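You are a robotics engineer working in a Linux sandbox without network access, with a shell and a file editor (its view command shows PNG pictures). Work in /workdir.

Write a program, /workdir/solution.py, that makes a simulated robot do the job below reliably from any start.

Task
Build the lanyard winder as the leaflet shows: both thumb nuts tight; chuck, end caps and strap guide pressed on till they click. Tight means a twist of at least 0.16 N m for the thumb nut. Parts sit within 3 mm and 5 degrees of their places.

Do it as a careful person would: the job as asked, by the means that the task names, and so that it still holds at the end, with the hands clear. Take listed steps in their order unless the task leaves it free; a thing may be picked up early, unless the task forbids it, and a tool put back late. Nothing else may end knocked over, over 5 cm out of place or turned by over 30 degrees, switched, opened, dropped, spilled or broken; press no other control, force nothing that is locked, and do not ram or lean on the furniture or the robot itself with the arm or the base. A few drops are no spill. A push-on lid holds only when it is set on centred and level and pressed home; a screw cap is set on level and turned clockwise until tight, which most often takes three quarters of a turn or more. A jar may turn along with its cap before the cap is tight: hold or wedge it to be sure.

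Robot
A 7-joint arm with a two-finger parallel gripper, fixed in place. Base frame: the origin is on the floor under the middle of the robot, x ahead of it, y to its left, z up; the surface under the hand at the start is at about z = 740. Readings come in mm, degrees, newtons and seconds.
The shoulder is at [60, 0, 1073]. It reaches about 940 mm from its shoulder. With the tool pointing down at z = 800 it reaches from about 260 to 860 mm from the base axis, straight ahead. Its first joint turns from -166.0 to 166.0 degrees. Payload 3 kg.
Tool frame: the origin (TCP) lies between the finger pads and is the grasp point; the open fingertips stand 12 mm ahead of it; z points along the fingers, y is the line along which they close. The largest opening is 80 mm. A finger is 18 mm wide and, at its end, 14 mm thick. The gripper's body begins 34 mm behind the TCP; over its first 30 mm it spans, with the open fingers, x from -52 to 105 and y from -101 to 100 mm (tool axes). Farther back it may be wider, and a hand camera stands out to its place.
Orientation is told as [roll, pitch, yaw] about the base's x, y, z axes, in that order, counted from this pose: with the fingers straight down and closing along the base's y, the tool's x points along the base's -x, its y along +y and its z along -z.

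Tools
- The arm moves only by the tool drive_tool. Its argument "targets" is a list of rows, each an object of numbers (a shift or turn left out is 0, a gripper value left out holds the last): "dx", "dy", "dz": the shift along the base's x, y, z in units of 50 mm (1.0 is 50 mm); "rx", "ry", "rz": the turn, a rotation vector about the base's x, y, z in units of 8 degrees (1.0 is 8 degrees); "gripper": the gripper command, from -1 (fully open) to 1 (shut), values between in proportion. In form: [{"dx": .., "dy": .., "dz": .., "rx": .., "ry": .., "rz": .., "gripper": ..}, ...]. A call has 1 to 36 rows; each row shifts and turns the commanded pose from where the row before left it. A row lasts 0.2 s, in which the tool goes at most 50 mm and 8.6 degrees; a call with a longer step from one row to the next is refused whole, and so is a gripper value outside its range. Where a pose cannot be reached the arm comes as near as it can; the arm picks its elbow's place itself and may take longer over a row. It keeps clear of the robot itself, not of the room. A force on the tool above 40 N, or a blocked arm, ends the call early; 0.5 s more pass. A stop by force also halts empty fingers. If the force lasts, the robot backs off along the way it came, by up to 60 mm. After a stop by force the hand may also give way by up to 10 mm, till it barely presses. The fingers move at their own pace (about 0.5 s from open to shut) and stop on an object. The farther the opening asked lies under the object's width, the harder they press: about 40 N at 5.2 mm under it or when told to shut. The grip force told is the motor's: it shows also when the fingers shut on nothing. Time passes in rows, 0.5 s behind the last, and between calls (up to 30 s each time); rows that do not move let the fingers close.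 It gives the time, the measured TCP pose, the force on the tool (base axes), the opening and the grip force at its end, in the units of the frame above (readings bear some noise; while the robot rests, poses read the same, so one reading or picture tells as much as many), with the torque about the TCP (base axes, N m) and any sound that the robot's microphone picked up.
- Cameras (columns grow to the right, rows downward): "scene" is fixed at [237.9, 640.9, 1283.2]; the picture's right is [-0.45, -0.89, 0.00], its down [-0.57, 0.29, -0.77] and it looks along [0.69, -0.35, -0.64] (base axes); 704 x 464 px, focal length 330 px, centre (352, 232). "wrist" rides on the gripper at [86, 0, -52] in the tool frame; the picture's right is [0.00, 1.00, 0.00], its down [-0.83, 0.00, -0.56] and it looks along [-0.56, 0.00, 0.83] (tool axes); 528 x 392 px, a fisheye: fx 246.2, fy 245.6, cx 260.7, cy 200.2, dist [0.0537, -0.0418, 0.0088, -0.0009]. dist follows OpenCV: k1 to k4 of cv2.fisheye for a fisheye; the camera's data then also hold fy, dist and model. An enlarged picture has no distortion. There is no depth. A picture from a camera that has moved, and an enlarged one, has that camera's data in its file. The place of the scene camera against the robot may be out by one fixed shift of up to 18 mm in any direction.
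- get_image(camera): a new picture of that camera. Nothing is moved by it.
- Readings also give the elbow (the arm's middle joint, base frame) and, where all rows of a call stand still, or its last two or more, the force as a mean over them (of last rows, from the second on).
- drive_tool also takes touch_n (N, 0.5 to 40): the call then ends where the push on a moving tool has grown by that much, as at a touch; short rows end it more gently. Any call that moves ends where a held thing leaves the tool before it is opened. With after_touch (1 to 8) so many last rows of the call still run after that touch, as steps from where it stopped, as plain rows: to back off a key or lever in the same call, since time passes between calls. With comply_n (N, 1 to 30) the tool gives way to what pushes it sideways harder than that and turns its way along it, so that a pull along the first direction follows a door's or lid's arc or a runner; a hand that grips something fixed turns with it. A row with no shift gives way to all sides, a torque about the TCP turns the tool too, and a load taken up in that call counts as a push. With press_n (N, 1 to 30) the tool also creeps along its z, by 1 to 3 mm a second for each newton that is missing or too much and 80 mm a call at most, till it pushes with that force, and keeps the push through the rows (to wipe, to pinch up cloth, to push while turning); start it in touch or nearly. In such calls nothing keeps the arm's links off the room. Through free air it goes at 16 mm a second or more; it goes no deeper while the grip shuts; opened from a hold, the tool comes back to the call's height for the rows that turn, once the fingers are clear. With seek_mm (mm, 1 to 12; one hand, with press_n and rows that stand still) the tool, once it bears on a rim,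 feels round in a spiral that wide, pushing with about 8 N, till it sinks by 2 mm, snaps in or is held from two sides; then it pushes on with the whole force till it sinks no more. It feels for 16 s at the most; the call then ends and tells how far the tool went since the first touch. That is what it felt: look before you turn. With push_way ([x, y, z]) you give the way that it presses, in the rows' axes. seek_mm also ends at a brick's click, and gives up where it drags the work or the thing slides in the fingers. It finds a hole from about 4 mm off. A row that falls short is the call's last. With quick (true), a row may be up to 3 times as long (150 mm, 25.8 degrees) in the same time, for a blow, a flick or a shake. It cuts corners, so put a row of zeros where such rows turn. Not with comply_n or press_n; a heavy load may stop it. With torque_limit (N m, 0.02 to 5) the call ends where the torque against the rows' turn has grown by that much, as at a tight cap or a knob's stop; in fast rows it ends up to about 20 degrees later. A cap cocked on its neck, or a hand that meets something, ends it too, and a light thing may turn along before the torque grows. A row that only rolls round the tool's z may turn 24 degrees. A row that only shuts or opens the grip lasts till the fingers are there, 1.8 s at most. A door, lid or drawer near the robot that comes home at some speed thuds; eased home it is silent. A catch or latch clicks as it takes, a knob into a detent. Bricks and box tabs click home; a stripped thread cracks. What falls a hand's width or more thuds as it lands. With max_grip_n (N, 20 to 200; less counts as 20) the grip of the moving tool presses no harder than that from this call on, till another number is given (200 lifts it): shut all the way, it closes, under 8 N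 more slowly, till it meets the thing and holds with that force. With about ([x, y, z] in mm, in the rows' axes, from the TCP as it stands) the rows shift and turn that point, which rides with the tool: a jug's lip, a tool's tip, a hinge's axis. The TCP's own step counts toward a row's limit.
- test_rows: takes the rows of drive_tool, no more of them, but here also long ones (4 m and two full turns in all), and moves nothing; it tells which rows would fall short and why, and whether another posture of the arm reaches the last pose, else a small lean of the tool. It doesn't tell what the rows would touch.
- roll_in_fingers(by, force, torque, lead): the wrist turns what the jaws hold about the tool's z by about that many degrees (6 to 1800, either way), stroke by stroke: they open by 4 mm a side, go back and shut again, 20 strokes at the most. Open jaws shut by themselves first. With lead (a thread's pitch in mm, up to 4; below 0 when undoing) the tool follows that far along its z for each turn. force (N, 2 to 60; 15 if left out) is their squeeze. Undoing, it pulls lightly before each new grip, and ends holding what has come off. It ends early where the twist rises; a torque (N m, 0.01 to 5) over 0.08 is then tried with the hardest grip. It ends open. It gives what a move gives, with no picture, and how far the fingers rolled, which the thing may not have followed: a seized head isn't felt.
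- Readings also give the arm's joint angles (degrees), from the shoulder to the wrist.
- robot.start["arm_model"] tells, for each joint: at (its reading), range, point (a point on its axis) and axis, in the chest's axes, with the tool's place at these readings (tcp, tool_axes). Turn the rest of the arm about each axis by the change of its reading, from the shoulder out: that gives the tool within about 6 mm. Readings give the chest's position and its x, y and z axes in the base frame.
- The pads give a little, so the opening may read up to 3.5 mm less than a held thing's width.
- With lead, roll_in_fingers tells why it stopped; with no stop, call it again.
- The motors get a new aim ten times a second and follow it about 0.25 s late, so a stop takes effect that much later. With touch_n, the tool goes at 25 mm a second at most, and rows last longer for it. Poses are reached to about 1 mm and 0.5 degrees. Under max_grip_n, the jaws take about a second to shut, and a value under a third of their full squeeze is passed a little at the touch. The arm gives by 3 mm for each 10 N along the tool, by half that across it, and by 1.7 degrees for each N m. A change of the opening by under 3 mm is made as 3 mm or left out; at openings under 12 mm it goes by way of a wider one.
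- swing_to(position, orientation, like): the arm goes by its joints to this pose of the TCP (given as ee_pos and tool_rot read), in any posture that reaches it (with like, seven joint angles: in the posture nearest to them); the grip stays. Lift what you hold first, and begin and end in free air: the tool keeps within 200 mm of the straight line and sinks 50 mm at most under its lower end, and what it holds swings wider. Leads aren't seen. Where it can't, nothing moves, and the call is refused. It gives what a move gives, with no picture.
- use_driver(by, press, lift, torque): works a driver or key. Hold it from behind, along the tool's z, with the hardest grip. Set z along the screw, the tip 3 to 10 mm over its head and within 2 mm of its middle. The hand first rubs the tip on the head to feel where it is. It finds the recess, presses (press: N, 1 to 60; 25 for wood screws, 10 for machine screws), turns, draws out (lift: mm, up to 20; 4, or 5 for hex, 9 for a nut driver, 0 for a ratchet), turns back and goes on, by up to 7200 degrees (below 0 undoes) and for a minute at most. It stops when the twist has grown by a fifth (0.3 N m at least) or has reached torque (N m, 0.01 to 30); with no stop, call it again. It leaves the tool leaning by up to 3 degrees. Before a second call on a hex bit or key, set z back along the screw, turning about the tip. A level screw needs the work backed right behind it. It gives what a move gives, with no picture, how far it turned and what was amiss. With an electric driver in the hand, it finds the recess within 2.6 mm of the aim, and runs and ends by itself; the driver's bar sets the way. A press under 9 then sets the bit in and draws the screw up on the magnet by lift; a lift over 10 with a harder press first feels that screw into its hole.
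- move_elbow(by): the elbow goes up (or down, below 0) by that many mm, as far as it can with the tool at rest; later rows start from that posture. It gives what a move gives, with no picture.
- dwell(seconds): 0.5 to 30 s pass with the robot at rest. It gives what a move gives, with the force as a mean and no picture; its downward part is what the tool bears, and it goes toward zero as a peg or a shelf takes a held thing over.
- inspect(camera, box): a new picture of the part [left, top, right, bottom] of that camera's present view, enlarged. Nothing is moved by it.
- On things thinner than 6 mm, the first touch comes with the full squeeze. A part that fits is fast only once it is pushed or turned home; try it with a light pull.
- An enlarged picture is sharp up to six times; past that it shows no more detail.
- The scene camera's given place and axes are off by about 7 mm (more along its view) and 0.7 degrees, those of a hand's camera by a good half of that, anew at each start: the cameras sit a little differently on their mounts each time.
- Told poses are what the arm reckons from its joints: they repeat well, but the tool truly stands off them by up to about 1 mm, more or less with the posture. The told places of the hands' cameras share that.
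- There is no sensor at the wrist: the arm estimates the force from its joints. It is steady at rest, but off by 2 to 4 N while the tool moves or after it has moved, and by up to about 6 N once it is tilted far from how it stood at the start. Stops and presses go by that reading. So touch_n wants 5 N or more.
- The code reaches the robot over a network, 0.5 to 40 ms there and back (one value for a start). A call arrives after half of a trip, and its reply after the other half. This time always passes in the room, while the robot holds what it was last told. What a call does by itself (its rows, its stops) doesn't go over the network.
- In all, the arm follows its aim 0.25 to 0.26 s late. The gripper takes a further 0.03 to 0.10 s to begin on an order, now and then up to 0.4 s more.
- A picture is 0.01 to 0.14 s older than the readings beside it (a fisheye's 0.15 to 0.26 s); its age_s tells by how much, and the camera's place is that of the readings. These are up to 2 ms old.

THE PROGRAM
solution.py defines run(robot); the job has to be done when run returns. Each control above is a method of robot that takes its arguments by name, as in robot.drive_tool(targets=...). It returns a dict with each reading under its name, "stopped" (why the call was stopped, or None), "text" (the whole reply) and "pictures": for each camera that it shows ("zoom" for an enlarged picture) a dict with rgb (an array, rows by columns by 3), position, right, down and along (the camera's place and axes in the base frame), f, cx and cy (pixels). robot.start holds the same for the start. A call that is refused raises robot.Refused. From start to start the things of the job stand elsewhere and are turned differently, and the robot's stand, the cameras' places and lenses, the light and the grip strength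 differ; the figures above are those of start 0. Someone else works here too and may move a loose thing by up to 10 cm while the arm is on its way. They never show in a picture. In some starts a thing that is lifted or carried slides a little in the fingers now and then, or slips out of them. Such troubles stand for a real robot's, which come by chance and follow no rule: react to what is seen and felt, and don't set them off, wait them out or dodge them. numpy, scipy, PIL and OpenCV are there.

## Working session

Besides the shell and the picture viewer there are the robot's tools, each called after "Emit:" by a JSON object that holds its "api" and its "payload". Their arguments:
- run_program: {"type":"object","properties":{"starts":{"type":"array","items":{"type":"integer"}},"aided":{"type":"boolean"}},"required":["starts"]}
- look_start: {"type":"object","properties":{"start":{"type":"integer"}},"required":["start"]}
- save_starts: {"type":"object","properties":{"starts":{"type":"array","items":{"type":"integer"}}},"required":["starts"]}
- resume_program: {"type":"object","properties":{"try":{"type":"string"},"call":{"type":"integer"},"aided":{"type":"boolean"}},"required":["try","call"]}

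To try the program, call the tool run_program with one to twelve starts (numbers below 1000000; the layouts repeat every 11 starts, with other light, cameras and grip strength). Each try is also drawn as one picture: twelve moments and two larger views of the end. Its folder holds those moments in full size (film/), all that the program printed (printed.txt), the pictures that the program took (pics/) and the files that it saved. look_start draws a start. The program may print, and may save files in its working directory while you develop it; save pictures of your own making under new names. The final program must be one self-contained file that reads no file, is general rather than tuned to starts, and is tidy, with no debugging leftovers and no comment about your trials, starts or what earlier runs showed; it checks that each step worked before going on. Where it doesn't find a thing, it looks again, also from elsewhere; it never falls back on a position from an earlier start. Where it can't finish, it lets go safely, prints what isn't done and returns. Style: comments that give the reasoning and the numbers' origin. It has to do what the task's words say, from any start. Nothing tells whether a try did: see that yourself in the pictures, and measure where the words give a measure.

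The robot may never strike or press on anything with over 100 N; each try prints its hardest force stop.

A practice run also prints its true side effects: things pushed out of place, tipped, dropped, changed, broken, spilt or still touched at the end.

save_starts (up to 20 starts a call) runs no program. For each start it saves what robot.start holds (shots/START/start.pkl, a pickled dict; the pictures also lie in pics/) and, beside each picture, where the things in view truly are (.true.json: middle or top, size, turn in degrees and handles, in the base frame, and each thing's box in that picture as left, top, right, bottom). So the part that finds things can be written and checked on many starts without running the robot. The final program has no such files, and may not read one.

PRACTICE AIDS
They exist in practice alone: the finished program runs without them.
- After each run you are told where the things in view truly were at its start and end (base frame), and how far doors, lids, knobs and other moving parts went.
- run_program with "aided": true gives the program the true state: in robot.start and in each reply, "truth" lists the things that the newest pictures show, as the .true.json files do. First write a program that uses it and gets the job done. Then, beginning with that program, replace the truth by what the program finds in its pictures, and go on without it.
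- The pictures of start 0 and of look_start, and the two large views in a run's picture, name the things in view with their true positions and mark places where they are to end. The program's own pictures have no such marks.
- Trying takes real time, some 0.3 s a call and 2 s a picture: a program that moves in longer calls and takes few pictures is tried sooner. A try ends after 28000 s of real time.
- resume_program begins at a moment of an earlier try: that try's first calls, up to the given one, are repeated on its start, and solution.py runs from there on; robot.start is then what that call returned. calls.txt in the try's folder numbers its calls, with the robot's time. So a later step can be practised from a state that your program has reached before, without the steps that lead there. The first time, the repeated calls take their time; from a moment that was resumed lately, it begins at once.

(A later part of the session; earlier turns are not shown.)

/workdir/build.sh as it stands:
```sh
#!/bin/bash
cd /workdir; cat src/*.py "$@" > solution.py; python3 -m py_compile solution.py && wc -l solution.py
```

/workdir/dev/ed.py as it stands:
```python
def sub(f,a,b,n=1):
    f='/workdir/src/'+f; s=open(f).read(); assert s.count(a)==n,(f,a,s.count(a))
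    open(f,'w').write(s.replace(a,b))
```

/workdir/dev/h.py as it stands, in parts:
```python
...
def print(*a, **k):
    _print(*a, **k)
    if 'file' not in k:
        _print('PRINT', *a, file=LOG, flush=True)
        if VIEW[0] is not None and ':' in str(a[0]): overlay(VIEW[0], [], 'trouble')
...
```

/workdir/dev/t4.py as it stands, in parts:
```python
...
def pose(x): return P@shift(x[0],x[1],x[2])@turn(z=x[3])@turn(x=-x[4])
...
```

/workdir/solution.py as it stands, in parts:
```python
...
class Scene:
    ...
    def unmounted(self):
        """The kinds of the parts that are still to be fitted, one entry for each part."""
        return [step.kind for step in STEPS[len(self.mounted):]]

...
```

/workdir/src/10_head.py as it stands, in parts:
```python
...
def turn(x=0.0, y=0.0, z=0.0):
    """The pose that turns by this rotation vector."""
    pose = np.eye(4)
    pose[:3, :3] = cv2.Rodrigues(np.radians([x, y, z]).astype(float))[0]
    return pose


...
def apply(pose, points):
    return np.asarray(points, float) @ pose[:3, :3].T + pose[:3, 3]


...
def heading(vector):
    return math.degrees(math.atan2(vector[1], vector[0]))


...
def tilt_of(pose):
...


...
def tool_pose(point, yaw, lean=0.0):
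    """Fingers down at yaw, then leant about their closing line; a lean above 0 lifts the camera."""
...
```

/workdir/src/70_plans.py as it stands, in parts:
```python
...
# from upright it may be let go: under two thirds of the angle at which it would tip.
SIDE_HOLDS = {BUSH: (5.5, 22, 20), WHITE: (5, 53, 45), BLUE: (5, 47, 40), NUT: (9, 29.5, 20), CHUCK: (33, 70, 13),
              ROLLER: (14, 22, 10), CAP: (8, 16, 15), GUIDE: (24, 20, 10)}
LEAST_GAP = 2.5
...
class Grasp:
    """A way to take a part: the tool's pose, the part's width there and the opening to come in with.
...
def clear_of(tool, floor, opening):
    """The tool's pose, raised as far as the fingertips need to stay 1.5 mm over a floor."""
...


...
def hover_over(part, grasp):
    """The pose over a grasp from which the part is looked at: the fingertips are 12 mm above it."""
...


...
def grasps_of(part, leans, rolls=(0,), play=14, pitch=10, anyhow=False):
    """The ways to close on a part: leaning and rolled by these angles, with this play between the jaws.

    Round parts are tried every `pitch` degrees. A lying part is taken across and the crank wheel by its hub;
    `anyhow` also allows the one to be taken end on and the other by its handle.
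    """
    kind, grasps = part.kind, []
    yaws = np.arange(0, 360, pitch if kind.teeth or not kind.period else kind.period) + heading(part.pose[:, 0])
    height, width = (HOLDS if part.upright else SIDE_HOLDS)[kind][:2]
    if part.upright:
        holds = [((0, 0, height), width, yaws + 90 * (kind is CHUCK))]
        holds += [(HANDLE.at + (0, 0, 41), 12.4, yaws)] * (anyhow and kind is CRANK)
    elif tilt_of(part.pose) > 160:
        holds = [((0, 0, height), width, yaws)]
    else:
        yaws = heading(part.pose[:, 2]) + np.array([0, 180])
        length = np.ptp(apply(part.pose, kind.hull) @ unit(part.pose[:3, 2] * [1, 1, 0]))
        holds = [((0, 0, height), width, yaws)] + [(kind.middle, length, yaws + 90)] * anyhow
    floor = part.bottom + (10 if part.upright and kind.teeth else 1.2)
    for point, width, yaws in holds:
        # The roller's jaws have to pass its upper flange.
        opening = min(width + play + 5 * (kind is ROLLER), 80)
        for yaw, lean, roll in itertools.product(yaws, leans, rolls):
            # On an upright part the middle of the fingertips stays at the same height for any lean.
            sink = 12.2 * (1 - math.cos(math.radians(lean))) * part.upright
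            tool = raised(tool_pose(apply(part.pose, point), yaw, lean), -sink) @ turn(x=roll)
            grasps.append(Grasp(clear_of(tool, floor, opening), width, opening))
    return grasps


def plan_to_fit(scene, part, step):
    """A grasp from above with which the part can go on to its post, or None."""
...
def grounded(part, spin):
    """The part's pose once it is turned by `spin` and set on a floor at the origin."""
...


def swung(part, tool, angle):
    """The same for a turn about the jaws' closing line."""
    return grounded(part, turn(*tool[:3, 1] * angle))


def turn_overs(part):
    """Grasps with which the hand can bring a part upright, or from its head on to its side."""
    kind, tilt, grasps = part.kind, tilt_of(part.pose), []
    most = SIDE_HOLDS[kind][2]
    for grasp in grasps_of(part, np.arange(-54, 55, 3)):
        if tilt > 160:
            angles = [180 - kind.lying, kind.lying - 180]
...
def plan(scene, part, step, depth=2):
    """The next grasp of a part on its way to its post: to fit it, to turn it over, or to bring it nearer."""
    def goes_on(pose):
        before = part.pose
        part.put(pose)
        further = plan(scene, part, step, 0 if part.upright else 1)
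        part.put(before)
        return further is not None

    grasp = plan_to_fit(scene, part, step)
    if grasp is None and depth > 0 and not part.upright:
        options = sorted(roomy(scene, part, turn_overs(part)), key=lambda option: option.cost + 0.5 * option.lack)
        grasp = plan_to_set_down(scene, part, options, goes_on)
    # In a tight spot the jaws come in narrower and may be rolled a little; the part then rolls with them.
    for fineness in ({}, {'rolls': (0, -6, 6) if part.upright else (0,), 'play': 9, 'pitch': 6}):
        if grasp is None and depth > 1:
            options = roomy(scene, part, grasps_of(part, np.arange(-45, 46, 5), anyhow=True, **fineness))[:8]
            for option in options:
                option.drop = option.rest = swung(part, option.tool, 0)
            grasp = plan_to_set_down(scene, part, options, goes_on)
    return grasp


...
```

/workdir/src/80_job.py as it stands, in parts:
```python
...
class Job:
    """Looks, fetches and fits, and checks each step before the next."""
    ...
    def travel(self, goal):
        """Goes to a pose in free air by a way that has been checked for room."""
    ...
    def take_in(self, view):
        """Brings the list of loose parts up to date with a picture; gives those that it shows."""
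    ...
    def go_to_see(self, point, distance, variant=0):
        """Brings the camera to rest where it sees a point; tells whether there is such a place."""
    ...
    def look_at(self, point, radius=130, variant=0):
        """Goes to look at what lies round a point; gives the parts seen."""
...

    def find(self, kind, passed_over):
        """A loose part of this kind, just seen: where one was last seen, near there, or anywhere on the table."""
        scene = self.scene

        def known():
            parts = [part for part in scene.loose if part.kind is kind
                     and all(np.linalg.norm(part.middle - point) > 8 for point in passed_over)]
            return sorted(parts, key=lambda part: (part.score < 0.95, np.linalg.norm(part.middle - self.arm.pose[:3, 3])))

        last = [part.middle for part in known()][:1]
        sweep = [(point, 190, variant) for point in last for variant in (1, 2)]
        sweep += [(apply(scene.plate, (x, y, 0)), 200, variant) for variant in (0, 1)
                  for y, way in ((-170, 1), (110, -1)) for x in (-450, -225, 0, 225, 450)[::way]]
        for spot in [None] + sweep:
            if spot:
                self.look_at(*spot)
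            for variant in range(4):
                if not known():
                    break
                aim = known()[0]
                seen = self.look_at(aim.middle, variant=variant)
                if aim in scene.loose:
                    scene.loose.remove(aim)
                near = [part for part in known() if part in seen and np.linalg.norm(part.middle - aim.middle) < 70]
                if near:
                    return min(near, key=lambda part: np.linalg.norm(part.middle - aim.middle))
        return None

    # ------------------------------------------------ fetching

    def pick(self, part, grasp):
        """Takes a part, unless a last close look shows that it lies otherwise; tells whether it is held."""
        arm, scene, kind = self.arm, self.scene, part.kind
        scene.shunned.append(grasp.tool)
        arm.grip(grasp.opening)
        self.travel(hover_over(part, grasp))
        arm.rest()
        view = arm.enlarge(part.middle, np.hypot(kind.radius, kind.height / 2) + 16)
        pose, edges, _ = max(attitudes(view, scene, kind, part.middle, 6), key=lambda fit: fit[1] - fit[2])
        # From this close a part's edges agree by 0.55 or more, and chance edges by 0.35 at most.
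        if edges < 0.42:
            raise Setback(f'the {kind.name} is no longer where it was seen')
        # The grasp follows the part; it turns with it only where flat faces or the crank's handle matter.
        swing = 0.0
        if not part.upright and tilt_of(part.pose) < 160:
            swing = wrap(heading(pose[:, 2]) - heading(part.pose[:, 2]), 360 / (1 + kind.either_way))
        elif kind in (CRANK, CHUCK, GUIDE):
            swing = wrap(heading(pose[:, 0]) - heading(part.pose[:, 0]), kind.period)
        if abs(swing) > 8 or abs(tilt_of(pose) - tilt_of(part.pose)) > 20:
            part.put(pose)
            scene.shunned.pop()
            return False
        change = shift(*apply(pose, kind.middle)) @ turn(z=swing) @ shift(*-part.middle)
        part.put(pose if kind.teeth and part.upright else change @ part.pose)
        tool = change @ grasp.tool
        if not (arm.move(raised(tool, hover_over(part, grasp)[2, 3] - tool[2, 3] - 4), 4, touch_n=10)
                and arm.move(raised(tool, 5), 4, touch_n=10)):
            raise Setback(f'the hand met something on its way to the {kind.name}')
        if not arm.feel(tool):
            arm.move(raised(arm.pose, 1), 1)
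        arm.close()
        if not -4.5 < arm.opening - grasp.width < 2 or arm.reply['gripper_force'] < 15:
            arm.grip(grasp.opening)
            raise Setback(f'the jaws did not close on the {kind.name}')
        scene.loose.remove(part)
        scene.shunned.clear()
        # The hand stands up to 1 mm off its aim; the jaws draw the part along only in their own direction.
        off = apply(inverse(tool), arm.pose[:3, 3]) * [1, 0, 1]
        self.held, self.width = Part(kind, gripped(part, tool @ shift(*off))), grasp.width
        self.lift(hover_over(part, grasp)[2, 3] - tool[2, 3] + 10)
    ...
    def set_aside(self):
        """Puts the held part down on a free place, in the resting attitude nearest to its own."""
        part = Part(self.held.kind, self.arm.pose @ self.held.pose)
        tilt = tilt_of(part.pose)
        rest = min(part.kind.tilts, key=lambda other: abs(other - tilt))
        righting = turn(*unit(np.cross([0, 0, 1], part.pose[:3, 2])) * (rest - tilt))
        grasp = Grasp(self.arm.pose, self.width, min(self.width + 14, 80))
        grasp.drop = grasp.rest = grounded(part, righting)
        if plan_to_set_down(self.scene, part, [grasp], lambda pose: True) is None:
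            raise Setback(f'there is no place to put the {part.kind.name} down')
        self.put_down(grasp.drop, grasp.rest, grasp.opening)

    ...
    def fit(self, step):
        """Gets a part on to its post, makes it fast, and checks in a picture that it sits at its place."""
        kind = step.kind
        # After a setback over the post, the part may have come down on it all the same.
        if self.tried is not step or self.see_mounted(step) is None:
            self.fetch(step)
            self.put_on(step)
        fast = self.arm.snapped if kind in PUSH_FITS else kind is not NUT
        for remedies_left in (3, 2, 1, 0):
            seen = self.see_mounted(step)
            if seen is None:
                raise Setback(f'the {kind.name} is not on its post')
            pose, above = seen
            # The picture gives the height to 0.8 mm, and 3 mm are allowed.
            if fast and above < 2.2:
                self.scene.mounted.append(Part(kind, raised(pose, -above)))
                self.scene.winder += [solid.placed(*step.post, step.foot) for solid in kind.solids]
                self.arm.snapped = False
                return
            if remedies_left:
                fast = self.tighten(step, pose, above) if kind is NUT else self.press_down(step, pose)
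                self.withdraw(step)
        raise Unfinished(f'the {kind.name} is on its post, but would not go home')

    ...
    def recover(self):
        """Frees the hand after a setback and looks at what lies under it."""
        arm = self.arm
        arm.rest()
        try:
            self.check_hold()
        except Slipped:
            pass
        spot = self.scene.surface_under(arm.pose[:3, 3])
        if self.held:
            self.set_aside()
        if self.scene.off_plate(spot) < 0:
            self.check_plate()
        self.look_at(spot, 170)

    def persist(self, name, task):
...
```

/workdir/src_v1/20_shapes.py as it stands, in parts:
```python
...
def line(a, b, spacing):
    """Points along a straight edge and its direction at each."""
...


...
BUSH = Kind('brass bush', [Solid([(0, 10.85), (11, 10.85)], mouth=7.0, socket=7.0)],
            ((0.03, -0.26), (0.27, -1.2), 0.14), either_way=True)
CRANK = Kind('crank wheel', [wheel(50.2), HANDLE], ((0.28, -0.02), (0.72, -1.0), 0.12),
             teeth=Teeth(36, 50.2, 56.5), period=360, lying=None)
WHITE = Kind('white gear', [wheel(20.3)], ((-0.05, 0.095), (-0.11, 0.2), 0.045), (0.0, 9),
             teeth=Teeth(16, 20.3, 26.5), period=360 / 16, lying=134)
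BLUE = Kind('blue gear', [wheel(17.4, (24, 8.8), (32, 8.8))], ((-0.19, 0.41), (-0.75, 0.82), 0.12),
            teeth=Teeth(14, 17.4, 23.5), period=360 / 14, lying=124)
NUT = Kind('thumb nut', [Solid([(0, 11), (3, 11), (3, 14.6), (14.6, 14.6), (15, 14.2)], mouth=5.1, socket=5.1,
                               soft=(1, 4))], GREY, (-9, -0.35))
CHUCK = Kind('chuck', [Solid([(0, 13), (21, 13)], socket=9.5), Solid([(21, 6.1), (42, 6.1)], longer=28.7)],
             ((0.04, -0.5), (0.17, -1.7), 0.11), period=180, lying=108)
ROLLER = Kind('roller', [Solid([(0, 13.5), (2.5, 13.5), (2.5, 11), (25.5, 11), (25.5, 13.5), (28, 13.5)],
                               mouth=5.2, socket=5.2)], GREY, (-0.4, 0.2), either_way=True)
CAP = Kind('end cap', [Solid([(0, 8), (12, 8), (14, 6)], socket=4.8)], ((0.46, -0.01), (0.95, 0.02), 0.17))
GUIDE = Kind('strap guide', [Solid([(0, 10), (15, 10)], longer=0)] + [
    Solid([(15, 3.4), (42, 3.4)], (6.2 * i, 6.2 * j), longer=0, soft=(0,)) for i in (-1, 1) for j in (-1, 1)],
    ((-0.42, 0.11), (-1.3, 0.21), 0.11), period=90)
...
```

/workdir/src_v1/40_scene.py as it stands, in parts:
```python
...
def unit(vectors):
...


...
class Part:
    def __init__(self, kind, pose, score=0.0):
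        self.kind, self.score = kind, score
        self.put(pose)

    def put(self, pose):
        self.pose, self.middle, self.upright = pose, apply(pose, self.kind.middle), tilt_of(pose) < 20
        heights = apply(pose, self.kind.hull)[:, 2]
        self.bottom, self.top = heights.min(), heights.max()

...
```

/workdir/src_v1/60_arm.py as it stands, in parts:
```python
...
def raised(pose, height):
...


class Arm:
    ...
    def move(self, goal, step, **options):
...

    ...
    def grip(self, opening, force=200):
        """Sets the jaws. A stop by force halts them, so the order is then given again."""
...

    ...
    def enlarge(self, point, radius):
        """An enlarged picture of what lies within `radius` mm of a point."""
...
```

```bash
cd /workdir && cat dev/ed.py && cp -r src src_v2 && cat > /tmp/e1.py <<'EOF'
import sys; sys.path.insert(0, 'dev')
from ed import sub
sub('50_finding.py', """        print('  cand', point, round(edges, 2), part.middle, tilt_of(pose), part.bottom - scene.table)
""", "")
sub('40_scene.py', """        self.kind, self.score, self.askew = kind, score, askew
        self.put(pose)

    def put(self, pose):
        self.pose, self.middle, self.upright = pose, apply(pose, self.kind.middle), tilt_of(pose) < 20
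""", """        self.kind, self.score = kind, score
        self.put(pose, askew)

    def put(self, pose, askew=False):
        self.pose, self.middle, self.askew = pose, apply(pose, self.kind.middle), askew
        self.upright = tilt_of(pose) < 20 or self.kind is CRANK
""")
sub('70_plans.py', """SIDE_HOLDS = {BUSH: (5.5, 22, 20), WHITE: (5, 53, 45), BLUE: (5, 47, 40), NUT: (9, 29.5, 20), CHUCK: (33, 70, 13),
              ROLLER: (14, 22, 10), CAP: (8, 16, 15), GUIDE: (24, 20, 10)}""",
"""SIDE_HOLDS = {BUSH: (5.5, 22, 40), WHITE: (5, 53, 45), BLUE: (5, 47, 40), NUT: (9, 29.5, 34), CHUCK: (33, 70, 13),
              ROLLER: (14, 22, 28), CAP: (8, 16, 30), GUIDE: (24, 20, 10)}""")
sub('70_plans.py', """    yaws = np.arange(0, 360, pitch if kind.teeth or not kind.period else kind.period) + heading(part.pose[:, 0])
""", """    yaws = np.arange(0, 360, pitch if kind.teeth or not kind.period else kind.period)
""")
sub('70_plans.py', """        holds = [((0, 0, height), width, yaws)]
    else:""", """        holds = [((0, 0, height), width, yaws + heading(part.pose[:, 0]))]
    else:""")
sub('70_plans.py', """    floor = part.bottom + (10 if part.upright and kind.teeth else 1.2)
""", "")
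sub('70_plans.py', """            # On an upright part the middle of the fingertips stays at the same height for any lean.
            sink = 12.2 * (1 - math.cos(math.radians(lean))) * part.upright
            tool = raised(tool_pose(apply(part.pose, point), yaw, lean), -sink) @ turn(x=roll)
            grasps.append(Grasp(clear_of(tool, floor, opening), width, opening))
""", """            if part.upright:
                # The hand follows any slant of the part, and its fingertips keep their height for any lean.
                tool = raised(tool_pose(point, yaw, lean), 12.2 * (math.cos(math.radians(lean)) - 1)) @ turn(x=roll)
                tool = part.pose @ clear_of(tool, 10 * bool(kind.teeth), opening)
            else:
                tool = tool_pose(apply(part.pose, point), yaw, lean) @ turn(x=roll)
            grasps.append(Grasp(clear_of(tool, part.bottom + 1.2, opening), width, opening))
            grasps[-1].cost = 60 * abs(tool[2, 1])
""")
sub('70_plans.py', """def swung(part, tool, angle):
    \"\"\"The same for a turn about the jaws' closing line.\"\"\"
    return grounded(part, turn(*tool[:3, 1] * angle))
""", """def swung(part, tool, angle):
    \"\"\"The same for a turn about the jaws' closing line.\"\"\"
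    return grounded(part, turn(*tool[:3, 1] * angle))


def settled(part):
    \"\"\"The same for the least turn that brings the part into an attitude in which it can rest.\"\"\"
    tilt = tilt_of(part.pose)
    rest = min(part.kind.tilts, key=lambda other: abs(other - tilt))
    return grounded(part, turn(*unit(np.cross([0, 0, 1], part.pose[:3, 2])) * (rest - tilt)))
""")
sub('70_plans.py', """        before = part.pose
        part.put(pose)
        further = plan(scene, part, step, 0 if part.upright else 1)
        part.put(before)
        return further is not None

    grasp = plan_to_fit(scene, part, step)
""", """        before = part.pose, part.askew
        part.put(pose)
        further = plan(scene, part, step, 0 if part.upright else 1)
        part.put(*before)
        return further is not None

    grasp = None if part.askew else plan_to_fit(scene, part, step)
""")
sub('70_plans.py', "option.drop = option.rest = swung(part, option.tool, 0)", "option.drop = option.rest = settled(part)")
sub('80_job.py', """        tilt = tilt_of(part.pose)
        rest = min(part.kind.tilts, key=lambda other: abs(other - tilt))
        righting = turn(*unit(np.cross([0, 0, 1], part.pose[:3, 2])) * (rest - tilt))
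""", "")
sub('80_job.py', "grasp.drop = grasp.rest = grounded(part, righting)", "grasp.drop = grasp.rest = settled(part)")
sub('80_job.py', '''    def find(self, kind, passed_over):''', '''    def track_down(self, kind, spot):
        """Looks round a spot till all parts of a kind are accounted for; a lost one may lean on something."""
        scene, views = self.scene, []

        def doubtful(part):
            tried = any(np.linalg.norm(tool[:3, 3] - part.middle) < 20 + kind.radius / 2 for tool in scene.shunned)
            return part.kind is kind and np.linalg.norm(part.middle - spot) < 200 and (part.score < 1.0 or tried)

        for variant in range(3):
            if self.go_to_see(spot, 380, variant):
                views.append(self.arm.enlarge(spot, 180))
                self.take_in(views[-1])
                if sum(part.kind is kind and not doubtful(part) for part in scene.loose) >= scene.unmounted().count(kind):
                    return
        others = [part for part in scene.loose if doubtful(part) and not part.askew]
        scene.loose = [part for part in scene.loose if not doubtful(part)]
        found = find_askew(views, scene, kind, spot) if len(views) > 1 else None
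        scene.loose += [found] if found else others

    def find(self, kind, passed_over):''')
sub('80_job.py', """            return sorted(parts, key=lambda part: (part.score < 0.95, np.linalg.norm(part.middle - self.arm.pose[:3, 3])))

        last = [part.middle for part in known()][:1]
        sweep = [(point, 190, variant) for point in last for variant in (1, 2)]
        sweep += [(apply(scene.plate, (x, y, 0)), 200, variant) for variant in (0, 1)
                  for y, way in ((-170, 1), (110, -1)) for x in (-450, -225, 0, 225, 450)[::way]]
        for spot in [None] + sweep:
            if spot:
                self.look_at(*spot)
            for variant in range(4):
                if not known():
                    break
                aim = known()[0]
""", """            return sorted(parts, key=lambda part: (part.score < 0.95, np.linalg.norm(part.middle - self.arm.pose[:3, 3])))

        def searches(last):
            yield
            for point in last:
                yield self.track_down(kind, point)
            for variant, spots in enumerate(([(-110, 0), (110, 0)], [])):
                for y, way in ((-170, 1), (110, -1)):
                    for x in (-450, -225, 0, 225, 450)[::way]:
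                        yield self.look_at(apply(scene.plate, (x, y, 0)), 200, variant)
                for x, y in spots:
                    yield self.track_down(kind, apply(scene.plate, (x, y, 0)))

        for _ in searches([part.middle for part in known()][:1]):
            for variant in range(4):
                if not known():
                    break
                aim = known()[0]
                if aim.askew:
                    return aim
""")
sub('80_job.py', '''    def pick(self, part, grasp):
        """Takes a part, unless a last close look shows that it lies otherwise; tells whether it is held."""
        arm, scene, kind = self.arm, self.scene, part.kind
        scene.shunned.append(grasp.tool)
        arm.grip(grasp.opening)
        self.travel(hover_over(part, grasp))
        arm.rest()
''', '''    def look_closely(self, part, grasp):
        """The grasp's pose as a last look from just above has it; None if the part lies otherwise than it seemed."""
        arm, scene, kind = self.arm, self.scene, part.kind
        arm.rest()
''')
sub('80_job.py', """            part.put(pose)
            scene.shunned.pop()
            return False
""", """            part.put(pose)
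            return None
""")
sub('80_job.py', """        tool = change @ grasp.tool
        if not (arm.move(""", '''        return change @ grasp.tool

    def pick(self, part, grasp):
        """Takes a part, unless it turns out to lie otherwise than it seemed; tells whether it is held."""
        arm, scene, kind = self.arm, self.scene, part.kind
        scene.shunned.append(grasp.tool)
        arm.grip(grasp.opening)
        self.travel(hover_over(part, grasp))
        tool = grasp.tool if part.askew else self.look_closely(part, grasp)
        if tool is None:
            scene.shunned.pop()
            return False
        if not (arm.move(''')
sub('80_job.py', """        if not -4.5 < arm.opening - grasp.width < 2 or arm""", """        # A part that is only to be set down again may also be held by a rim that is a little wider.
        if not -4.5 < arm.opening - grasp.width < (2 if grasp.drop is None else 7) or arm""")
sub('80_job.py', """                self.scene.mounted.append(Part(kind, raised(pose, -above)))
""", """                self.scene.loose = [part for part in self.scene.loose if math.dist(part.middle[:2], pose[:2, 3]) > 12]
                self.scene.mounted.append(Part(kind, raised(pose, -above)))
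""")
sub('80_job.py', "        self.look_at(spot, 170)\n", "        self.track_down(self.scene.unmounted()[0], spot)\n")
EOF
python /tmp/e1.py && ./build.sh && python -c "import solution" && cat dev/t10.py | head -60
```

```text
def sub(f,a,b,n=1):
    f='/workdir/src/'+f; s=open(f).read(); assert s.count(a)==n,(f,a,s.count(a))
    open(f,'w').write(s.replace(a,b))
1976 solution.py
exec(open('dev/t8.py').read().split("if __name__")[0])
# dropped parts: any attitude, anywhere near the plate or on it
for seed in eval(sys.argv[1]):
    sc,rng=layout(seed); i=int(rng.integers(16)); step=STEPS[i]; k=step.kind
    for s in STEPS[:i]:
        sc.loose.remove(next(p for p in sc.loose if p.kind is s.kind)); sc.mounted.append(Part(s.kind,sc.plate@shift(*s.post,s.foot)))
    mine=[p for p in sc.loose if p.kind is k]; part=mine[0]; start=apply(inverse(sc.plate),part.middle)[:2]
    for p in mine: sc.loose.remove(p)
    others=np.vstack([sc.obstacles()[0]]+[apply(p.pose,p.kind.cloud) for p in mine[1:]]); others=others[abs(others[:,2]-sc.table-14)>0.5]
    for _ in range(500):
        uv=step.post+(start-step.post)*rng.uniform(0,1)**1.5+rng.normal(0,25,2); pt=apply(sc.plate,(*uv,0))
        part=Part(k,k.resting(sc.surface_under(pt),rng.uniform(0,360),rng.choice(k.tilts)),1.2); c=apply(part.pose,k.cloud); off=sc.off_plate(c)
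        if (off.min()>0 or sc.off_plate(pt)<-k.radius*.6) and cdist(c[:,:2],others[:,:2]).min()>2: break
    sc.loose+=[part]+[Part(CAP if k is not CAP else BUSH,p.pose) for p in mine[1:]]
    t=time.time(); head='%d %s uv%s t%d %s'%(seed,k.name,uv.round(),tilt_of(part.pose),'PLATE' if sc.off_plate(pt)<0 else '')
    txt,_=work(sc,step,tool_pose(pt+(0,0,250),0) if sc.clearance([tool_pose(pt+(0,0,250),0)],hand_boxes(40))[0]>15 else tool_pose((420,0,1100),0))
    print(head,':' if txt else '',txt,'%.0fs'%(time.time()-t),flush=True)
```

```bash
cd /workdir && nproc && cat dev/t8.py | head -70; (timeout 500 python dev/t8.py "range(0,60,2)" 2>&1 | tail -32)
```

```text
2
exec(open('dev/lib.py').read())
POOL={k:[] for k in KINDS}
for S in range(11,22):
    sc,M=scene_of(S)
    for k,T in truth_parts(truth(S)): POOL[k].append(apply(inverse(sc.plate),apply(T,k.middle))[:2])
def layout(seed):
    rng=np.random.default_rng(seed); sc,M=scene_of(11+seed%11); o,_=scene_of(11+int(rng.integers(11)))
    sc.leaflet=sc.plate@inverse(o.plate)@o.leaflet
    leaf=apply(sc.leaflet,LEAFLET_CLOUD)[:,:2]; P=[]
    for k in KINDS:
        for _ in range(sum(s.kind is k for s in STEPS)):
            while 1:
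                uv=POOL[k][rng.integers(len(POOL[k]))]+rng.uniform(-60,60,2)
                p=Part(k,k.resting(apply(sc.plate,(*uv,0)),rng.uniform(0,360),k.lying if k in(CHUCK,GUIDE) else 0),1.2); c=apply(p.pose,k.cloud)
                r=np.linalg.norm((p.middle-sc.shoulder)[:2])
                if 360<r<895 and sc.off_plate(c).min()>18 and cdist(c[:,:2],leaf).min()>22 and all(cdist(c[:,:2],q).min()>18 for q in P) and abs(uv[0])<545: break
            P.append(c[:,:2]); sc.loose.append(p)
    return sc,rng
def work(sc,step,here):
    """plans one step; gives the text of what is odd, and the hand's pose"""
    txt=''; passed=[]
    def go(goal,boxes,tag):
        nonlocal here,txt
        r=route(sc,here,goal,boxes)
        if r is None: txt+=' <NOROUTE %s>'%tag; return False
        here=goal; return True
    ps=sorted([p for p in sc.loose if p.kind is step.kind],key=lambda p:np.linalg.norm(p.middle-here[:3,3])); part=ps[0]
    for n in range(8):
        uv=apply(inverse(sc.plate),part.middle).round()
        if not any(route(sc,here,vp,hand_boxes(40)) and go(vp,hand_boxes(40),'view') for vp in viewpoints(sc,part.middle,286,hand_boxes(40))): txt+=' <NOVIEW %s>'%uv
        t=time.time(); g=plan(sc,part,step); dt=time.time()-t
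        if dt>6: txt+=' %.0fs'%dt
        if g is None:
            t=time.time(); d=plan_to_drag(sc,part)
            if d:
                g,x=d; txt+=' drag(r%.0f t%.0f c%.0f %s %.0fs)'%(np.linalg.norm((part.middle-sc.shoulder)[:2]),180-tilt_of(g.tool),g.cost,(inverse(sc.plate)[:3,:3]@x)[:2].round(),time.time()-t)
                if not go(hover_over(part,g),hand_boxes(0),'hover'): sc.shunned.append(g.tool); continue
                part.put(shift(*x)@part.pose); here=shift(*x)@here; continue
            passed.append(part); rest=[p for p in ps if p not in passed]
            if rest: part=rest[0]; txt+=' pass'; continue
            txt+=' FAIL %s r=%.0f t%.0f'%(uv,np.linalg.norm((part.middle-sc.shoulder)[:2]),tilt_of(part.pose)); break
        if not go(hover_over(part,g),hand_boxes(g.opening),'hover'): sc.shunned.append(g.tool); continue
        sc.shunned.clear()
        ih=gripped(part,g.tool); hb=np.concatenate([hand_boxes(g.width),boxes_round(part.kind,ih)])
        sc.loose.remove(part); here=raised(hover_over(part,g),10)
        if g.drop is None:
            seat,c=best_seat(sc,step,ih,g.width+8)
            if seat is None: txt+=' <NOSEAT>'; sc.loose.append(part); break
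            go(raised(seat,step.rise+14)@inverse(ih),hb,'seat'); sc.mounted.append(Part(step.kind,seat))
            here=raised(here,max(step.entry,step.foot+step.kind.height)+sc.table+28-here[2,3]); return txt,here
        go(raised(g.drop,30)@inverse(ih),hb,'drop'); sc.loose.append(part); part.put(g.rest)
        here=raised(here,max(part.top+28-here[2,3],-10))
    else: txt+=' LOOP'
    sc.loose.remove(part); sc.mounted.append(Part(step.kind,sc.plate@shift(*step.post,step.foot)))
    return txt,here
if __name__=='__main__':
  for seed in eval(sys.argv[1]):
    sc,rng=layout(seed); here=tool_pose((420,0,1100),0); line=''; T0=time.time()
    for i,step in enumerate(STEPS):
        txt,here=work(sc,step,here)
        if txt: line+=' %d %s:%s;'%(i,step.kind.name,txt)
    print(seed,line,'%.0fs'%(time.time()-T0),flush=True)
0  15 strap guide: drag(r748 t0 c6 [-68. -18.] 0s); 6s
2  8 chuck: drag(r802 t12 c7 [-35. -61.] 1s); 8s
4  6s
6  8s
8  7s
10  15 strap guide: drag(r778 t24 c18 [ 61. -35.] 1s); 10s
12  8s
14  2 brass bush: drag(r891 t49 c53 [-18. -68.] 0s); 8 chuck: drag(r876 t48 c29 [-61. -35.] 0s); 8s
16  7s
18  8s
20  7s
22  6s
24  6s
26  8s
28  6s
30  8s
32  4 white gear: drag(r886 t52 c98 [-18. -68.] 0s); 9s
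34  6s
36  7 thumb nut: drag(r884 t49 c40 [-35. -61.] 0s); 8s
38  10s
40  7s
42  6s
44  7s
46  6s
48  6s
50  6s
52  6s
54  9s
56  7s
58  7s
```

```bash
cd /workdir && ./build.sh dev/h.py dev/inj.py
```

```text
2181 solution.py
```

Emit:
{"api": "run_program", "payload": {"starts": [50]}}

```text
start 50: the program ran to its end; ended at 2231 s after 1606 calls; force stops 2, the hardest at 40 N; side effects: none; picture: runs/027_start50/film.png
truly, at the start (base frame, mm): brass bush middle [502.0, 55.0, 745.0], turned -63.0 degrees; brass bush middle [442.0, 195.0, 745.0], turned -32.0 degrees; brass bush middle [536.0, 440.0, 745.0], turned 87.0 degrees; crank wheel middle [738.0, 415.0, 765.0], turned -89.0 degrees; white gear middle [591.0, 271.0, 752.0], turned -50.0 degrees; blue gear middle [503.0, 303.0, 756.0], turned -21.0 degrees; guide roller middle [618.0, -254.0, 754.0], turned -125.0 degrees; guide roller middle [703.0, -219.0, 754.0], turned -65.0 degrees; guide roller middle [492.0, -298.0, 754.0], turned 122.0 degrees; thumb nut middle [737.0, -287.0, 747.0], turned 168.0 degrees; thumb nut middle [395.0, -285.0, 747.0], turned -8.0 degrees; card chuck middle [508.0, -488.0, 752.0], turned 81.0 degrees; end cap middle [833.0, -191.0, 747.0], turned 158.0 degrees; end cap middle [535.0, -238.0, 747.0], turned -96.0 degrees; end cap middle [526.0, -388.0, 747.0], turned 156.0 degrees; strap guide middle [653.0, -328.0, 750.0], turned 72.0 degrees
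truly, at the end (base frame, mm): brass bush middle [620.0, -4.0, 759.0], turned -156.0 degrees; crank wheel middle [620.0, 120.0, 790.0], turned -91.0 degrees; white gear middle [620.0, 42.0, 777.0], turned -33.0 degrees; blue gear middle [620.0, -4.0, 781.0], turned -16.0 degrees; guide roller middle [648.0, -91.0, 826.0], turned -47.0 degrees; guide roller middle [590.0, -67.0, 826.0], turned -97.0 degrees; guide roller middle [590.0, -115.0, 826.0], turned -144.0 degrees; thumb nut middle [620.0, 120.0, 805.0], turned -41.0 degrees; thumb nut middle [620.0, 41.0, 805.0], turned -168.0 degrees; card chuck middle [620.0, -4.0, 810.0], turned -90.0 degrees; end cap middle [648.0, -91.0, 848.0], turned -171.0 degrees; end cap middle [590.0, -67.0, 848.0], turned -8.0 degrees; end cap middle [590.0, -115.0, 848.0], turned -10.0 degrees; strap guide middle [648.0, -143.0, 821.0], turned -90.0 degrees; winder base middle [620.0, 10.0, 795.0], turned -90.0 degrees; winder leaflet middle [843.0, 59.0, 873.0], turned -95.0 degrees
INJECT brass bush [-181.  -19.   79.] row 8 of 12
brass bush on gear post 1: the brass bush left the fingers
OK brass bush on gear post 1 125 s
INJECT brass bush [-32.  -0.  79.] row 5 of 7
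brass bush on gear post 2: the brass bush left the fingers
OK brass bush on gear post 2 71 s
INJECT brass bush [14. -0. 79.] row 19 of 21
brass bush on gear post 3: the brass bush left the fingers
OK brass bush on gear post 3 77 s
INJECT crank wheel [-110.   -0.   76.] row 11 of 12
crank wheel on gear post 1: the crank wheel left the fingers
OK crank wheel on gear post 1 126 s
INJECT white gear [-151.   19.  105.] row 5 of 11
white gear on gear post 2: the white gear left the fingers
OK white gear on gear post 2 93 s
INJECT blue gear [ 14.  -0. 106.] row 18 of 21
blue gear on gear post 3: the blue gear left the fingers
blue gear on gear post 3: the blue gear is no longer where it was seen
OK blue gear on gear post 3 352 s
INJECT thumb nut [134.  71. 129.] row 4 of 16
thumb nut on gear post 1: the thumb nut left the fingers
OK thumb nut on gear post 1 81 s
INJECT thumb nut [-37.   4. 154.] row 12 of 16
thumb nut on gear post 2: the thumb nut left the fingers
OK thumb nut on gear post 2 206 s
INJECT chuck [-156.  -57.   95.] row 7 of 14
chuck on the blue gear: the chuck left the fingers
OK chuck on the blue gear 232 s
INJECT roller [142.  19. 119.] row 5 of 9
OK roller on roller post 1 66 s
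INJECT roller [182.  13. 118.] row 4 of 8
roller on roller post 2: the roller left the fingers
OK roller on roller post 2 152 s
INJECT roller [171. -54. 121.] row 7 of 10
roller on roller post 3: the roller left the fingers
OK roller on roller post 3 77 s
INJECT end cap [101. -38. 123.] row 7 of 9
end cap on roller post 1: the end cap left the fingers
OK end cap on roller post 1 152 s
INJECT end cap [ 72.  19. 121.] row 15 of 17
end cap on roller post 2: the end cap left the fingers
OK end cap on roller post 2 140 s
INJECT end cap [150. -36. 120.] row 10 of 12
end cap on roller post 3: the end cap left the fingers
OK end cap on roller post 3 110 s
INJECT strap guide [175.  11.  82.] row 7 of 9
strap guide on the square post: the strap guide left the fingers
OK strap guide on the square post 130 s
```

```bash
cd /workdir && W=200 ./lg 027 | grep -v '^  #' | awk '/===== blue gear/,/===== roller on roller post 1/' | cut -c1-230 | head -120
```

```text
===== blue gear on gear post 3 real 465 cpu 55
take_in [('blue gear', [503.0, 303.0, 756.0], 0, (0.86))]
pick blue gear [503.3  303.11 756.09] lean 5 cost 11 
picked True [503.18 302.7  756.1 ]
PRINT INJECT blue gear [ 14.  -0. 106.] row 18 of 21
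PRINT blue gear on gear post 3: the blue gear left the fingers
winder_in 0.73 [ 0.13  0.38 -0.08]
take_in [('end cap', [833.0, -192.0, 747.0], 0, (1.2)), ('blue gear', [533.0, -4.0, 756.0], 124, (0.79))]
take_in []
take_in [('roller', [703.0, -220.0, 754.0], 0, (1.15)), ('roller', [618.0, -255.0, 754.0], 0, (1.13)), ('blue gear', [533.0, -4.0, 756.0], 124, (0.8))]
===== blue gear on gear post 3 real 514 cpu 71
winder_in 0.62 [-0.06 -0.24 -0.34]
see_mounted uvz [13.75 -0.18 23.85] tilt 0.0 yaw -1.3 above -0.81 agree 0.07
winder_in 0.66 [-0.35  0.14 -0.2 ]
see_mounted uvz [13.37  0.06 23.96] tilt 0.0 yaw 5.2 above -0.84 agree 0.06
winder_in 0.71 [-0.03 -0.46 -0.  ]
see_mounted uvz [13.81 -0.49 23.59] tilt 0.0 yaw -4.4 above -1.40 agree 0.03
take_in [('end cap', [834.0, -193.0, 747.0], 0, (1.35))]
take_in [('end cap', [833.0, -192.0, 747.0], 0, (1.16)), ('blue gear', [533.0, -4.0, 756.0], 124, (0.76))]
take_in [('blue gear', [533.0, -4.0, 756.0], 124, (0.94))]
take_in [('roller', [703.0, -220.0, 754.0], 0, (1.17)), ('roller', [618.0, -255.0, 754.0], 0, (1.13))]
take_in []
take_in []
take_in [('roller', [732.0, -238.0, 754.0], 90, (0.97))]
take_in [('end cap', [536.0, -239.0, 747.0], 0, (1.29)), ('chuck', [508.0, -490.0, 752.0], 108, (1.28)), ('thumb nut', [395.0, -286.0, 748.0], 0, (1.28)), ('end cap', [527.0, -389.0, 747.0], 0, (1.25)
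take_in [('end cap', [526.0, -389.0, 747.0], 0, (1.27)), ('roller', [492.0, -299.0, 754.0], 0, (1.26)), ('chuck', [508.0, -490.0, 752.0], 108, (1.25)), ('thumb nut', [395.0, -286.0, 748.0], 0, (1.22))
take_in [('chuck', [508.0, -489.0, 752.0], 108, (1.41)), ('thumb nut', [738.0, -288.0, 748.0], 0, (1.29)), ('roller', [703.0, -219.0, 754.0], 0, (1.18)), ('strap guide', [654.0, -329.0, 750.0], 90, (1
take_in [('end cap', [535.0, -239.0, 747.0], 0, (1.39)), ('thumb nut', [738.0, -288.0, 748.0], 0, (1.3)), ('roller', [619.0, -255.0, 754.0], 0, (1.29)), ('end cap', [834.0, -192.0, 747.0], 0, (1.25)),
take_in [('end cap', [833.0, -192.0, 747.0], 0, (1.13))]
take_in []
take_in []
take_in [('blue gear', [532.0, -4.0, 756.0], 124, (0.81))]
take_in [('blue gear', [532.0, -3.0, 756.0], 124, (0.82))]
take_in []
take_in [('end cap', [535.0, -239.0, 747.0], 0, (1.3)), ('thumb nut', [738.0, -288.0, 748.0], 0, (1.24)), ('roller', [703.0, -220.0, 754.0], 0, (1.15)), ('roller', [618.0, -255.0, 754.0], 0, (1.12)), 
take_in [('end cap', [535.0, -239.0, 747.0], 0, (1.4)), ('end cap', [833.0, -192.0, 747.0], 0, (1.22)), ('roller', [619.0, -255.0, 754.0], 0, (1.2)), ('roller', [703.0, -219.0, 754.0], 0, (1.16))]
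take_in [('end cap', [535.0, -239.0, 747.0], 0, (1.28)), ('roller', [618.0, -255.0, 754.0], 0, (1.15)), ('strap guide', [653.0, -330.0, 750.0], 90, (1.06))]
take_in []
take_in []
take_in []
take_in [('end cap', [535.0, -239.0, 747.0], 0, (1.3)), ('thumb nut', [395.0, -286.0, 748.0], 0, (1.28)), ('end cap', [526.0, -389.0, 747.0], 0, (1.27)), ('strap guide', [654.0, -330.0, 750.0], 90, (1
take_in [('thumb nut', [396.0, -286.0, 748.0], 0, (1.3)), ('end cap', [527.0, -388.0, 747.0], 0, (1.27)), ('chuck', [508.0, -489.0, 752.0], 108, (1.27)), ('strap guide', [654.0, -330.0, 750.0], 90, (1
take_in [('thumb nut', [738.0, -288.0, 748.0], 0, (1.31)), ('end cap', [834.0, -191.0, 747.0], 0, (1.24)), ('strap guide', [653.0, -329.0, 750.0], 90, (1.18))]
take_in [('end cap', [535.0, -239.0, 747.0], 0, (1.42)), ('thumb nut', [738.0, -288.0, 748.0], 0, (1.29)), ('roller', [619.0, -254.0, 754.0], 0, (1.26)), ('end cap', [834.0, -191.0, 747.0], 0, (1.23))
take_in [('roller', [703.0, -219.0, 754.0], 0, (1.28)), ('blue gear', [533.0, -3.0, 756.0], 124, (0.92))]
take_in [('blue gear', [532.0, -4.0, 756.0], 124, (0.87))]
pick blue gear [532.11  -3.86 756.33] lean 5 cost 23 drop
picked True [532.42  -3.93 756.58]
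see_held 0.14354287652151151 shift [-11.02  -0.33   5.75] turn [-0.32 -6.17  5.31]
take_in [('blue gear', [506.0, 316.0, 756.0], 124, (0.79))]
pick blue gear [506.16 316.15 756.33] lean 54 cost 34 drop
PRINT blue gear on gear post 3: the blue gear is no longer where it was seen
take_in [('blue gear', [506.0, 316.0, 756.0], 124, (0.82))]
take_in []
take_in [('blue gear', [506.0, 315.0, 756.0], 124, (0.81))]
===== blue gear on gear post 3 real 692 cpu 126
winder_in 0.66 [ 0.04  0.05 -0.68]
see_mounted uvz [13.93  0.09 23.3 ] tilt 0.0 yaw -0.6 above -1.02 agree 0.07
winder_in 0.66 [-0.25  0.17 -0.07]
see_mounted uvz [13.57  0.02 23.58] tilt 0.0 yaw -6.4 above -1.35 agree 0.10
winder_in 0.69 [-0.05 -0.48 -0.11]
see_mounted uvz [13.86 -0.54 23.54] tilt 0.0 yaw -2.5 above -1.36 agree 0.04
pick blue gear [506.01 316.32 756.64] lean 33 cost 36 drop
picked True [506.01 316.32 756.64]
see_held 0.5927801477423358 shift [ 0.37 -0.26 -0.04] turn [0.22 0.64 0.02]
take_in [('blue gear', [507.0, 331.0, 756.0], 0, (0.95))]
pick blue gear [506.61 330.72 756.13] lean 10 cost 11 
picked True [506.51 330.22 756.35]
see_held 0.6033694638762619 shift [-0.41 -0.33 -0.1 ] turn [ 0.58 -0.33 -2.99]
winder_in 0.55 [-0.2  -0.6   0.01]
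lined up blue gear on gear post 3 uvz [13.7  -0.6  25.01] tilt 0.0 yaw -53.3 home z 790.2
winder_in 0.69 [-0.36 -0.58  0.01]
see_mounted uvz [13.46 -0.65 25.37] tilt 0.0 yaw -3.8 above 0.36 agree 0.60
PRINT OK blue gear on gear post 3 352 s
===== thumb nut on gear post 1 real 773 cpu 142
take_in [('end cap', [833.0, -192.0, 747.0], 0, (1.33)), ('thumb nut', [738.0, -288.0, 748.0], 0, (1.27)), ('roller', [703.0, -219.0, 754.0], 0, (1.21)), ('strap guide', [653.0, -329.0, 750.0], 90, (1
pick thumb nut [ 737.74 -287.75  747.62] lean 0 cost 4 
picked True [ 737.58 -287.82  747.99]
PRINT INJECT thumb nut [134.  71. 129.] row 4 of 16
PRINT thumb nut on gear post 1: the thumb nut left the fingers
winder_in 0.71 [-0.12  0.29 -0.14]
take_in [('thumb nut', [706.0, -184.0, 748.0], 0, (1.27)), ('end cap', [833.0, -192.0, 747.0], 0, (1.24)), ('roller', [703.0, -220.0, 754.0], 0, (1.12))]
===== thumb nut on gear post 1 real 793 cpu 145
winder_in 0.70 [ 0.31 -0.02  0.09]
see_mounted uvz [-110.06    0.04   51.47] tilt 0.0 yaw -0.1 above 1.08 agree 0.17
winder_in 0.72 [-0.16  0.05  0.17]
see_mounted uvz [-110.57    0.08   51.45] tilt 0.0 yaw -0.2 above 0.98 agree 0.16
winder_in 0.64 [-0.07 -0.27  0.04]
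see_mounted uvz [-110.46   -0.22   51.31] tilt 0.0 yaw -0.0 above 0.97 agree 0.11
take_in [('roller', [619.0, -254.0, 754.0], 0, (1.23)), ('thumb nut', [706.0, -183.0, 748.0], 0, (1.22)), ('roller', [703.0, -219.0, 754.0], 0, (1.09))]
pick thumb nut [ 706.43 -183.06  747.62] lean 10 cost 20 
picked True [ 705.35 -183.22  748.04]
see_held 0.8797009165554693 shift [ 0.26 -0.39  0.15] turn [ 0.02 -0.29  0.  ]
winder_in 0.61 [ 0.04 -0.12  0.07]
lined up thumb nut on gear post 1 uvz [-110.36   -0.12   50.37] tilt 0.0 yaw -130.0 home z 807.5
winder_in 0.67 [-0.06 -0.13 -0.08]
see_mounted uvz [-110.37   -0.19   57.73] tilt 0.0 yaw -0.1 above 7.51 agree 0.88
winder_in 0.68 [ 0.09 -0.2   0.09]
see_mounted uvz [-110.23   -0.24   57.91] tilt 0.0 yaw -0.1 above 0.01 agree 0.88
PRINT OK thumb nut on gear post 1 81 s
===== thumb nut on gear post 2 real 831 cpu 149
take_in [('end cap', [535.0, -239.0, 747.0], 0, (1.34)), ('end cap', [527.0, -389.0, 747.0], 0, (1.29)), ('thumb nut', [395.0, -286.0, 748.0], 0, (1.25)), ('roller', [492.0, -299.0, 754.0], 0, (1.12))
pick thumb nut [ 395.44 -285.75  747.62] lean 5 cost 10 
picked True [ 394.68 -285.84  748.06]
PRINT INJECT thumb nut [-37.   4. 154.] row 12 of 16
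PRINT thumb nut on gear post 2: the thumb nut left the fingers
winder_in 0.72 [ 0.07  0.11 -0.08]
take_in [('thumb nut', [689.0, 49.0, 748.0], 0, (1.15))]
===== thumb nut on gear post 2 real 854 cpu 152
winder_in 0.61 [ 0.05 -0.54  0.53]
see_mounted uvz [-31.72  -0.53  52.35] tilt 0.0 yaw 0.0 above 1.52 agree 0.17
winder_in 0.69 [ 0.29 -0.3   0.1 ]
see_mounted uvz [-31.54  -0.37  52.26] tilt 0.0 yaw 0.1 above 1.86 agree 0.09
winder_in 0.59 [ 0.14 -0.51  0.38]
see_mounted uvz [-31.61  -0.55  52.54] tilt 0.0 yaw 0.0 above 1.85 agree 0.10
take_in [('thumb nut', [687.0, 49.0, 748.0], 0, (1.09))]
take_in [('thumb nut', [692.0, 60.0, 755.0], 90, (0.79))]
    aim reset [ 2.19 -1.97  3.98  0.18 -0.35 -0.2 ]
    aim reset [-2.4   1.1  -4.8  -0.18  0.37  0.2 ]
take_in []
```

```bash
cd /workdir && W=200 ./lg 027 | awk '/===== blue gear/,/===== thumb nut on gear post 1/' | grep -B1 -E "take_in.*blue|picked|see_held|no longer" | grep -E "inspect|blue|see_held|picked" | cut -c1-100; ls runs/027_start50 | grep -E "^o(3|4|5|6|7)[0-9][0-9]_" | tr '\n' ' '; cat dev/lib.py
```

```text
take_in [('blue gear', [503.0, 303.0, 756.0], 0, (0.86))]
picked True [503.18 302.7  756.1 ]
take_in [('end cap', [833.0, -192.0, 747.0], 0, (1.2)), ('blue gear', [533.0, -4.0, 756.0], 124, (0.
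take_in [('roller', [703.0, -220.0, 754.0], 0, (1.15)), ('roller', [618.0, -255.0, 754.0], 0, (1.13)
take_in [('end cap', [833.0, -192.0, 747.0], 0, (1.16)), ('blue gear', [533.0, -4.0, 756.0], 124, (0
take_in [('blue gear', [533.0, -4.0, 756.0], 124, (0.94))]
take_in [('blue gear', [532.0, -4.0, 756.0], 124, (0.81))]
take_in [('blue gear', [532.0, -3.0, 756.0], 124, (0.82))]
take_in [('roller', [703.0, -219.0, 754.0], 0, (1.28)), ('blue gear', [533.0, -3.0, 756.0], 124, (0.
take_in [('blue gear', [532.0, -4.0, 756.0], 124, (0.87))]
picked True [532.42  -3.93 756.58]
see_held 0.14354287652151151 shift [-11.02  -0.33   5.75] turn [-0.32 -6.17  5.31]
take_in [('blue gear', [506.0, 316.0, 756.0], 124, (0.79))]
PRINT blue gear on gear post 3: the blue gear is no longer where it was seen
take_in [('blue gear', [506.0, 316.0, 756.0], 124, (0.82))]
take_in [('blue gear', [506.0, 315.0, 756.0], 124, (0.81))]
picked True [506.01 316.32 756.64]
see_held 0.5927801477423358 shift [ 0.37 -0.26 -0.04] turn [0.22 0.64 0.02]
take_in [('blue gear', [507.0, 331.0, 756.0], 0, (0.95))]
picked True [506.51 330.22 756.35]
see_held 0.6033694638762619 shift [-0.41 -0.33 -0.1 ] turn [ 0.58 -0.33 -2.99]
o300_pick.png o326_pick.png o332_line.png o338_seat.png o352_pick.png o354_trouble.png o364_seat.png o367_seat.png o370_seat.png o385_pick.png o392_line.png o398_seat.png o414_pick.png o417_trouble.png o433_seat.png o436_seat.png o439_seat.png o537_pick.png o555_trouble.png o569_seat.png o572_seat.png o575_seat.png o585_pick.png o609_pick.png o617_line.png o623_seat.png o638_pick.png o640_trouble.png o650_seat.png o653_seat.png o656_seat.png o670_pick.png o677_line.png o683_seat.png o687_seat.png o701_pick.png o704_trouble.png o714_seat.png o717_seat.png o720_seat.png o767_pick.png o791_pick.png import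 glob,pickle,json,time,sys
import numpy as np,cv2
for f in sorted(glob.glob('/workdir/src/*.py')): exec(compile(open(f).read(),f,'exec'))
np.set_printoptions(precision=2,suppress=True,linewidth=160)
def survey(S): return pickle.load(open(f'/workdir/runs/008_start{S}/survey.pkl','rb'))
def truth(S):
    out=[]
    for n in ('scene','wrist'):
        for t in json.load(open(f'/workdir/shots/{S%11}/pics/000_{n}.true.json'))['things']:
            if not any(o['name']==t['name'] and o['centre']==t['centre'] for o in out): out.append(t)
    return out
def draw(view,items,scale=1,col=(255,0,255),im=None):
    if im is None: im=cv2.resize(view.rgb[...,::-1].copy(),None,fx=scale,fy=scale,interpolation=cv2.INTER_CUBIC)
    for solids,pose in items:
        o=Outline(view,solids,pose,spacing=4)
        for u,v in view.project(apply(pose,o.points))*scale: 
            if 0<=int(v)<im.shape[0] and 0<=int(u)<im.shape[1]: im[int(v),int(u)]=col
    return im
def sheet(ims,cols,out,rot=True):
    h=max(i.shape[0] for i in ims);w=max(i.shape[1] for i in ims); rows=(len(ims)+cols-1)//cols
    M=np.zeros((h*rows,w*cols,3),np.uint8)
    for k,i in enumerate(ims):
        if rot: i=i[::-1,::-1]
        M[k//cols*h:k//cols*h+i.shape[0],k%cols*w:k%cols*w+i.shape[1]]=i
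    cv2.imwrite('/workdir/v/'+out+'.png',M)
NAMES={'brass bush':BUSH,'crank wheel':CRANK,'white gear':WHITE,'blue gear':BLUE,'thumb nut':NUT,'card chuck':CHUCK,'guide roller':ROLLER,'end cap':CAP,'strap guide':GUIDE}
def truth_parts(things):
    out=[]
    for t in things:
        if t['name'] in NAMES:
            k=NAMES[t['name']]; out.append((k,shift(*t['centre'])@turn(z=t['yaw'])@turn(y=t['tilt'])@shift(*-k.middle)))
    return out
def scene_of(S):
    cal=pickle.load(open('/workdir/dev/cal.pkl','rb')); M,P=cal[S]
    sc=Scene(np.array([60,0,1073.])); sc.plate=P; sc.leaflet=pickle.load(open('/workdir/dev/leaf.pkl','rb'))[S]
    sc.ends=[P@shift(615,0,0),P@turn(z=180)@shift(615,0,0)]
    return sc,M
def load(f):
    st=pickle.load(open(f,'rb')); sc=Scene(st['shoulder']); P=lambda p: Part(KINDS[p[0]],p[1],p[2])
    sc.plate,sc.leaflet,sc.tint,sc.ends=st['plate'],st['leaflet'],st['tint'],st['ends']
    sc.mounted,sc.loose=[P(p) for p in st['mounted']],[P(p) for p in st['loose']]
    sc.winder+=[s.placed(*t.post,t.foot) for t in STEPS[:len(sc.mounted)] for s in t.kind.solids]
    v=View(st['picture'],st['mount'],st['opening']) if 'picture' in st else None
    return sc,v,st['held'] and P(st['held']),st
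def bright(im): return np.clip(im*(170/max(np.percentile(im,70),40)),0,255).astype(np.uint8)
```

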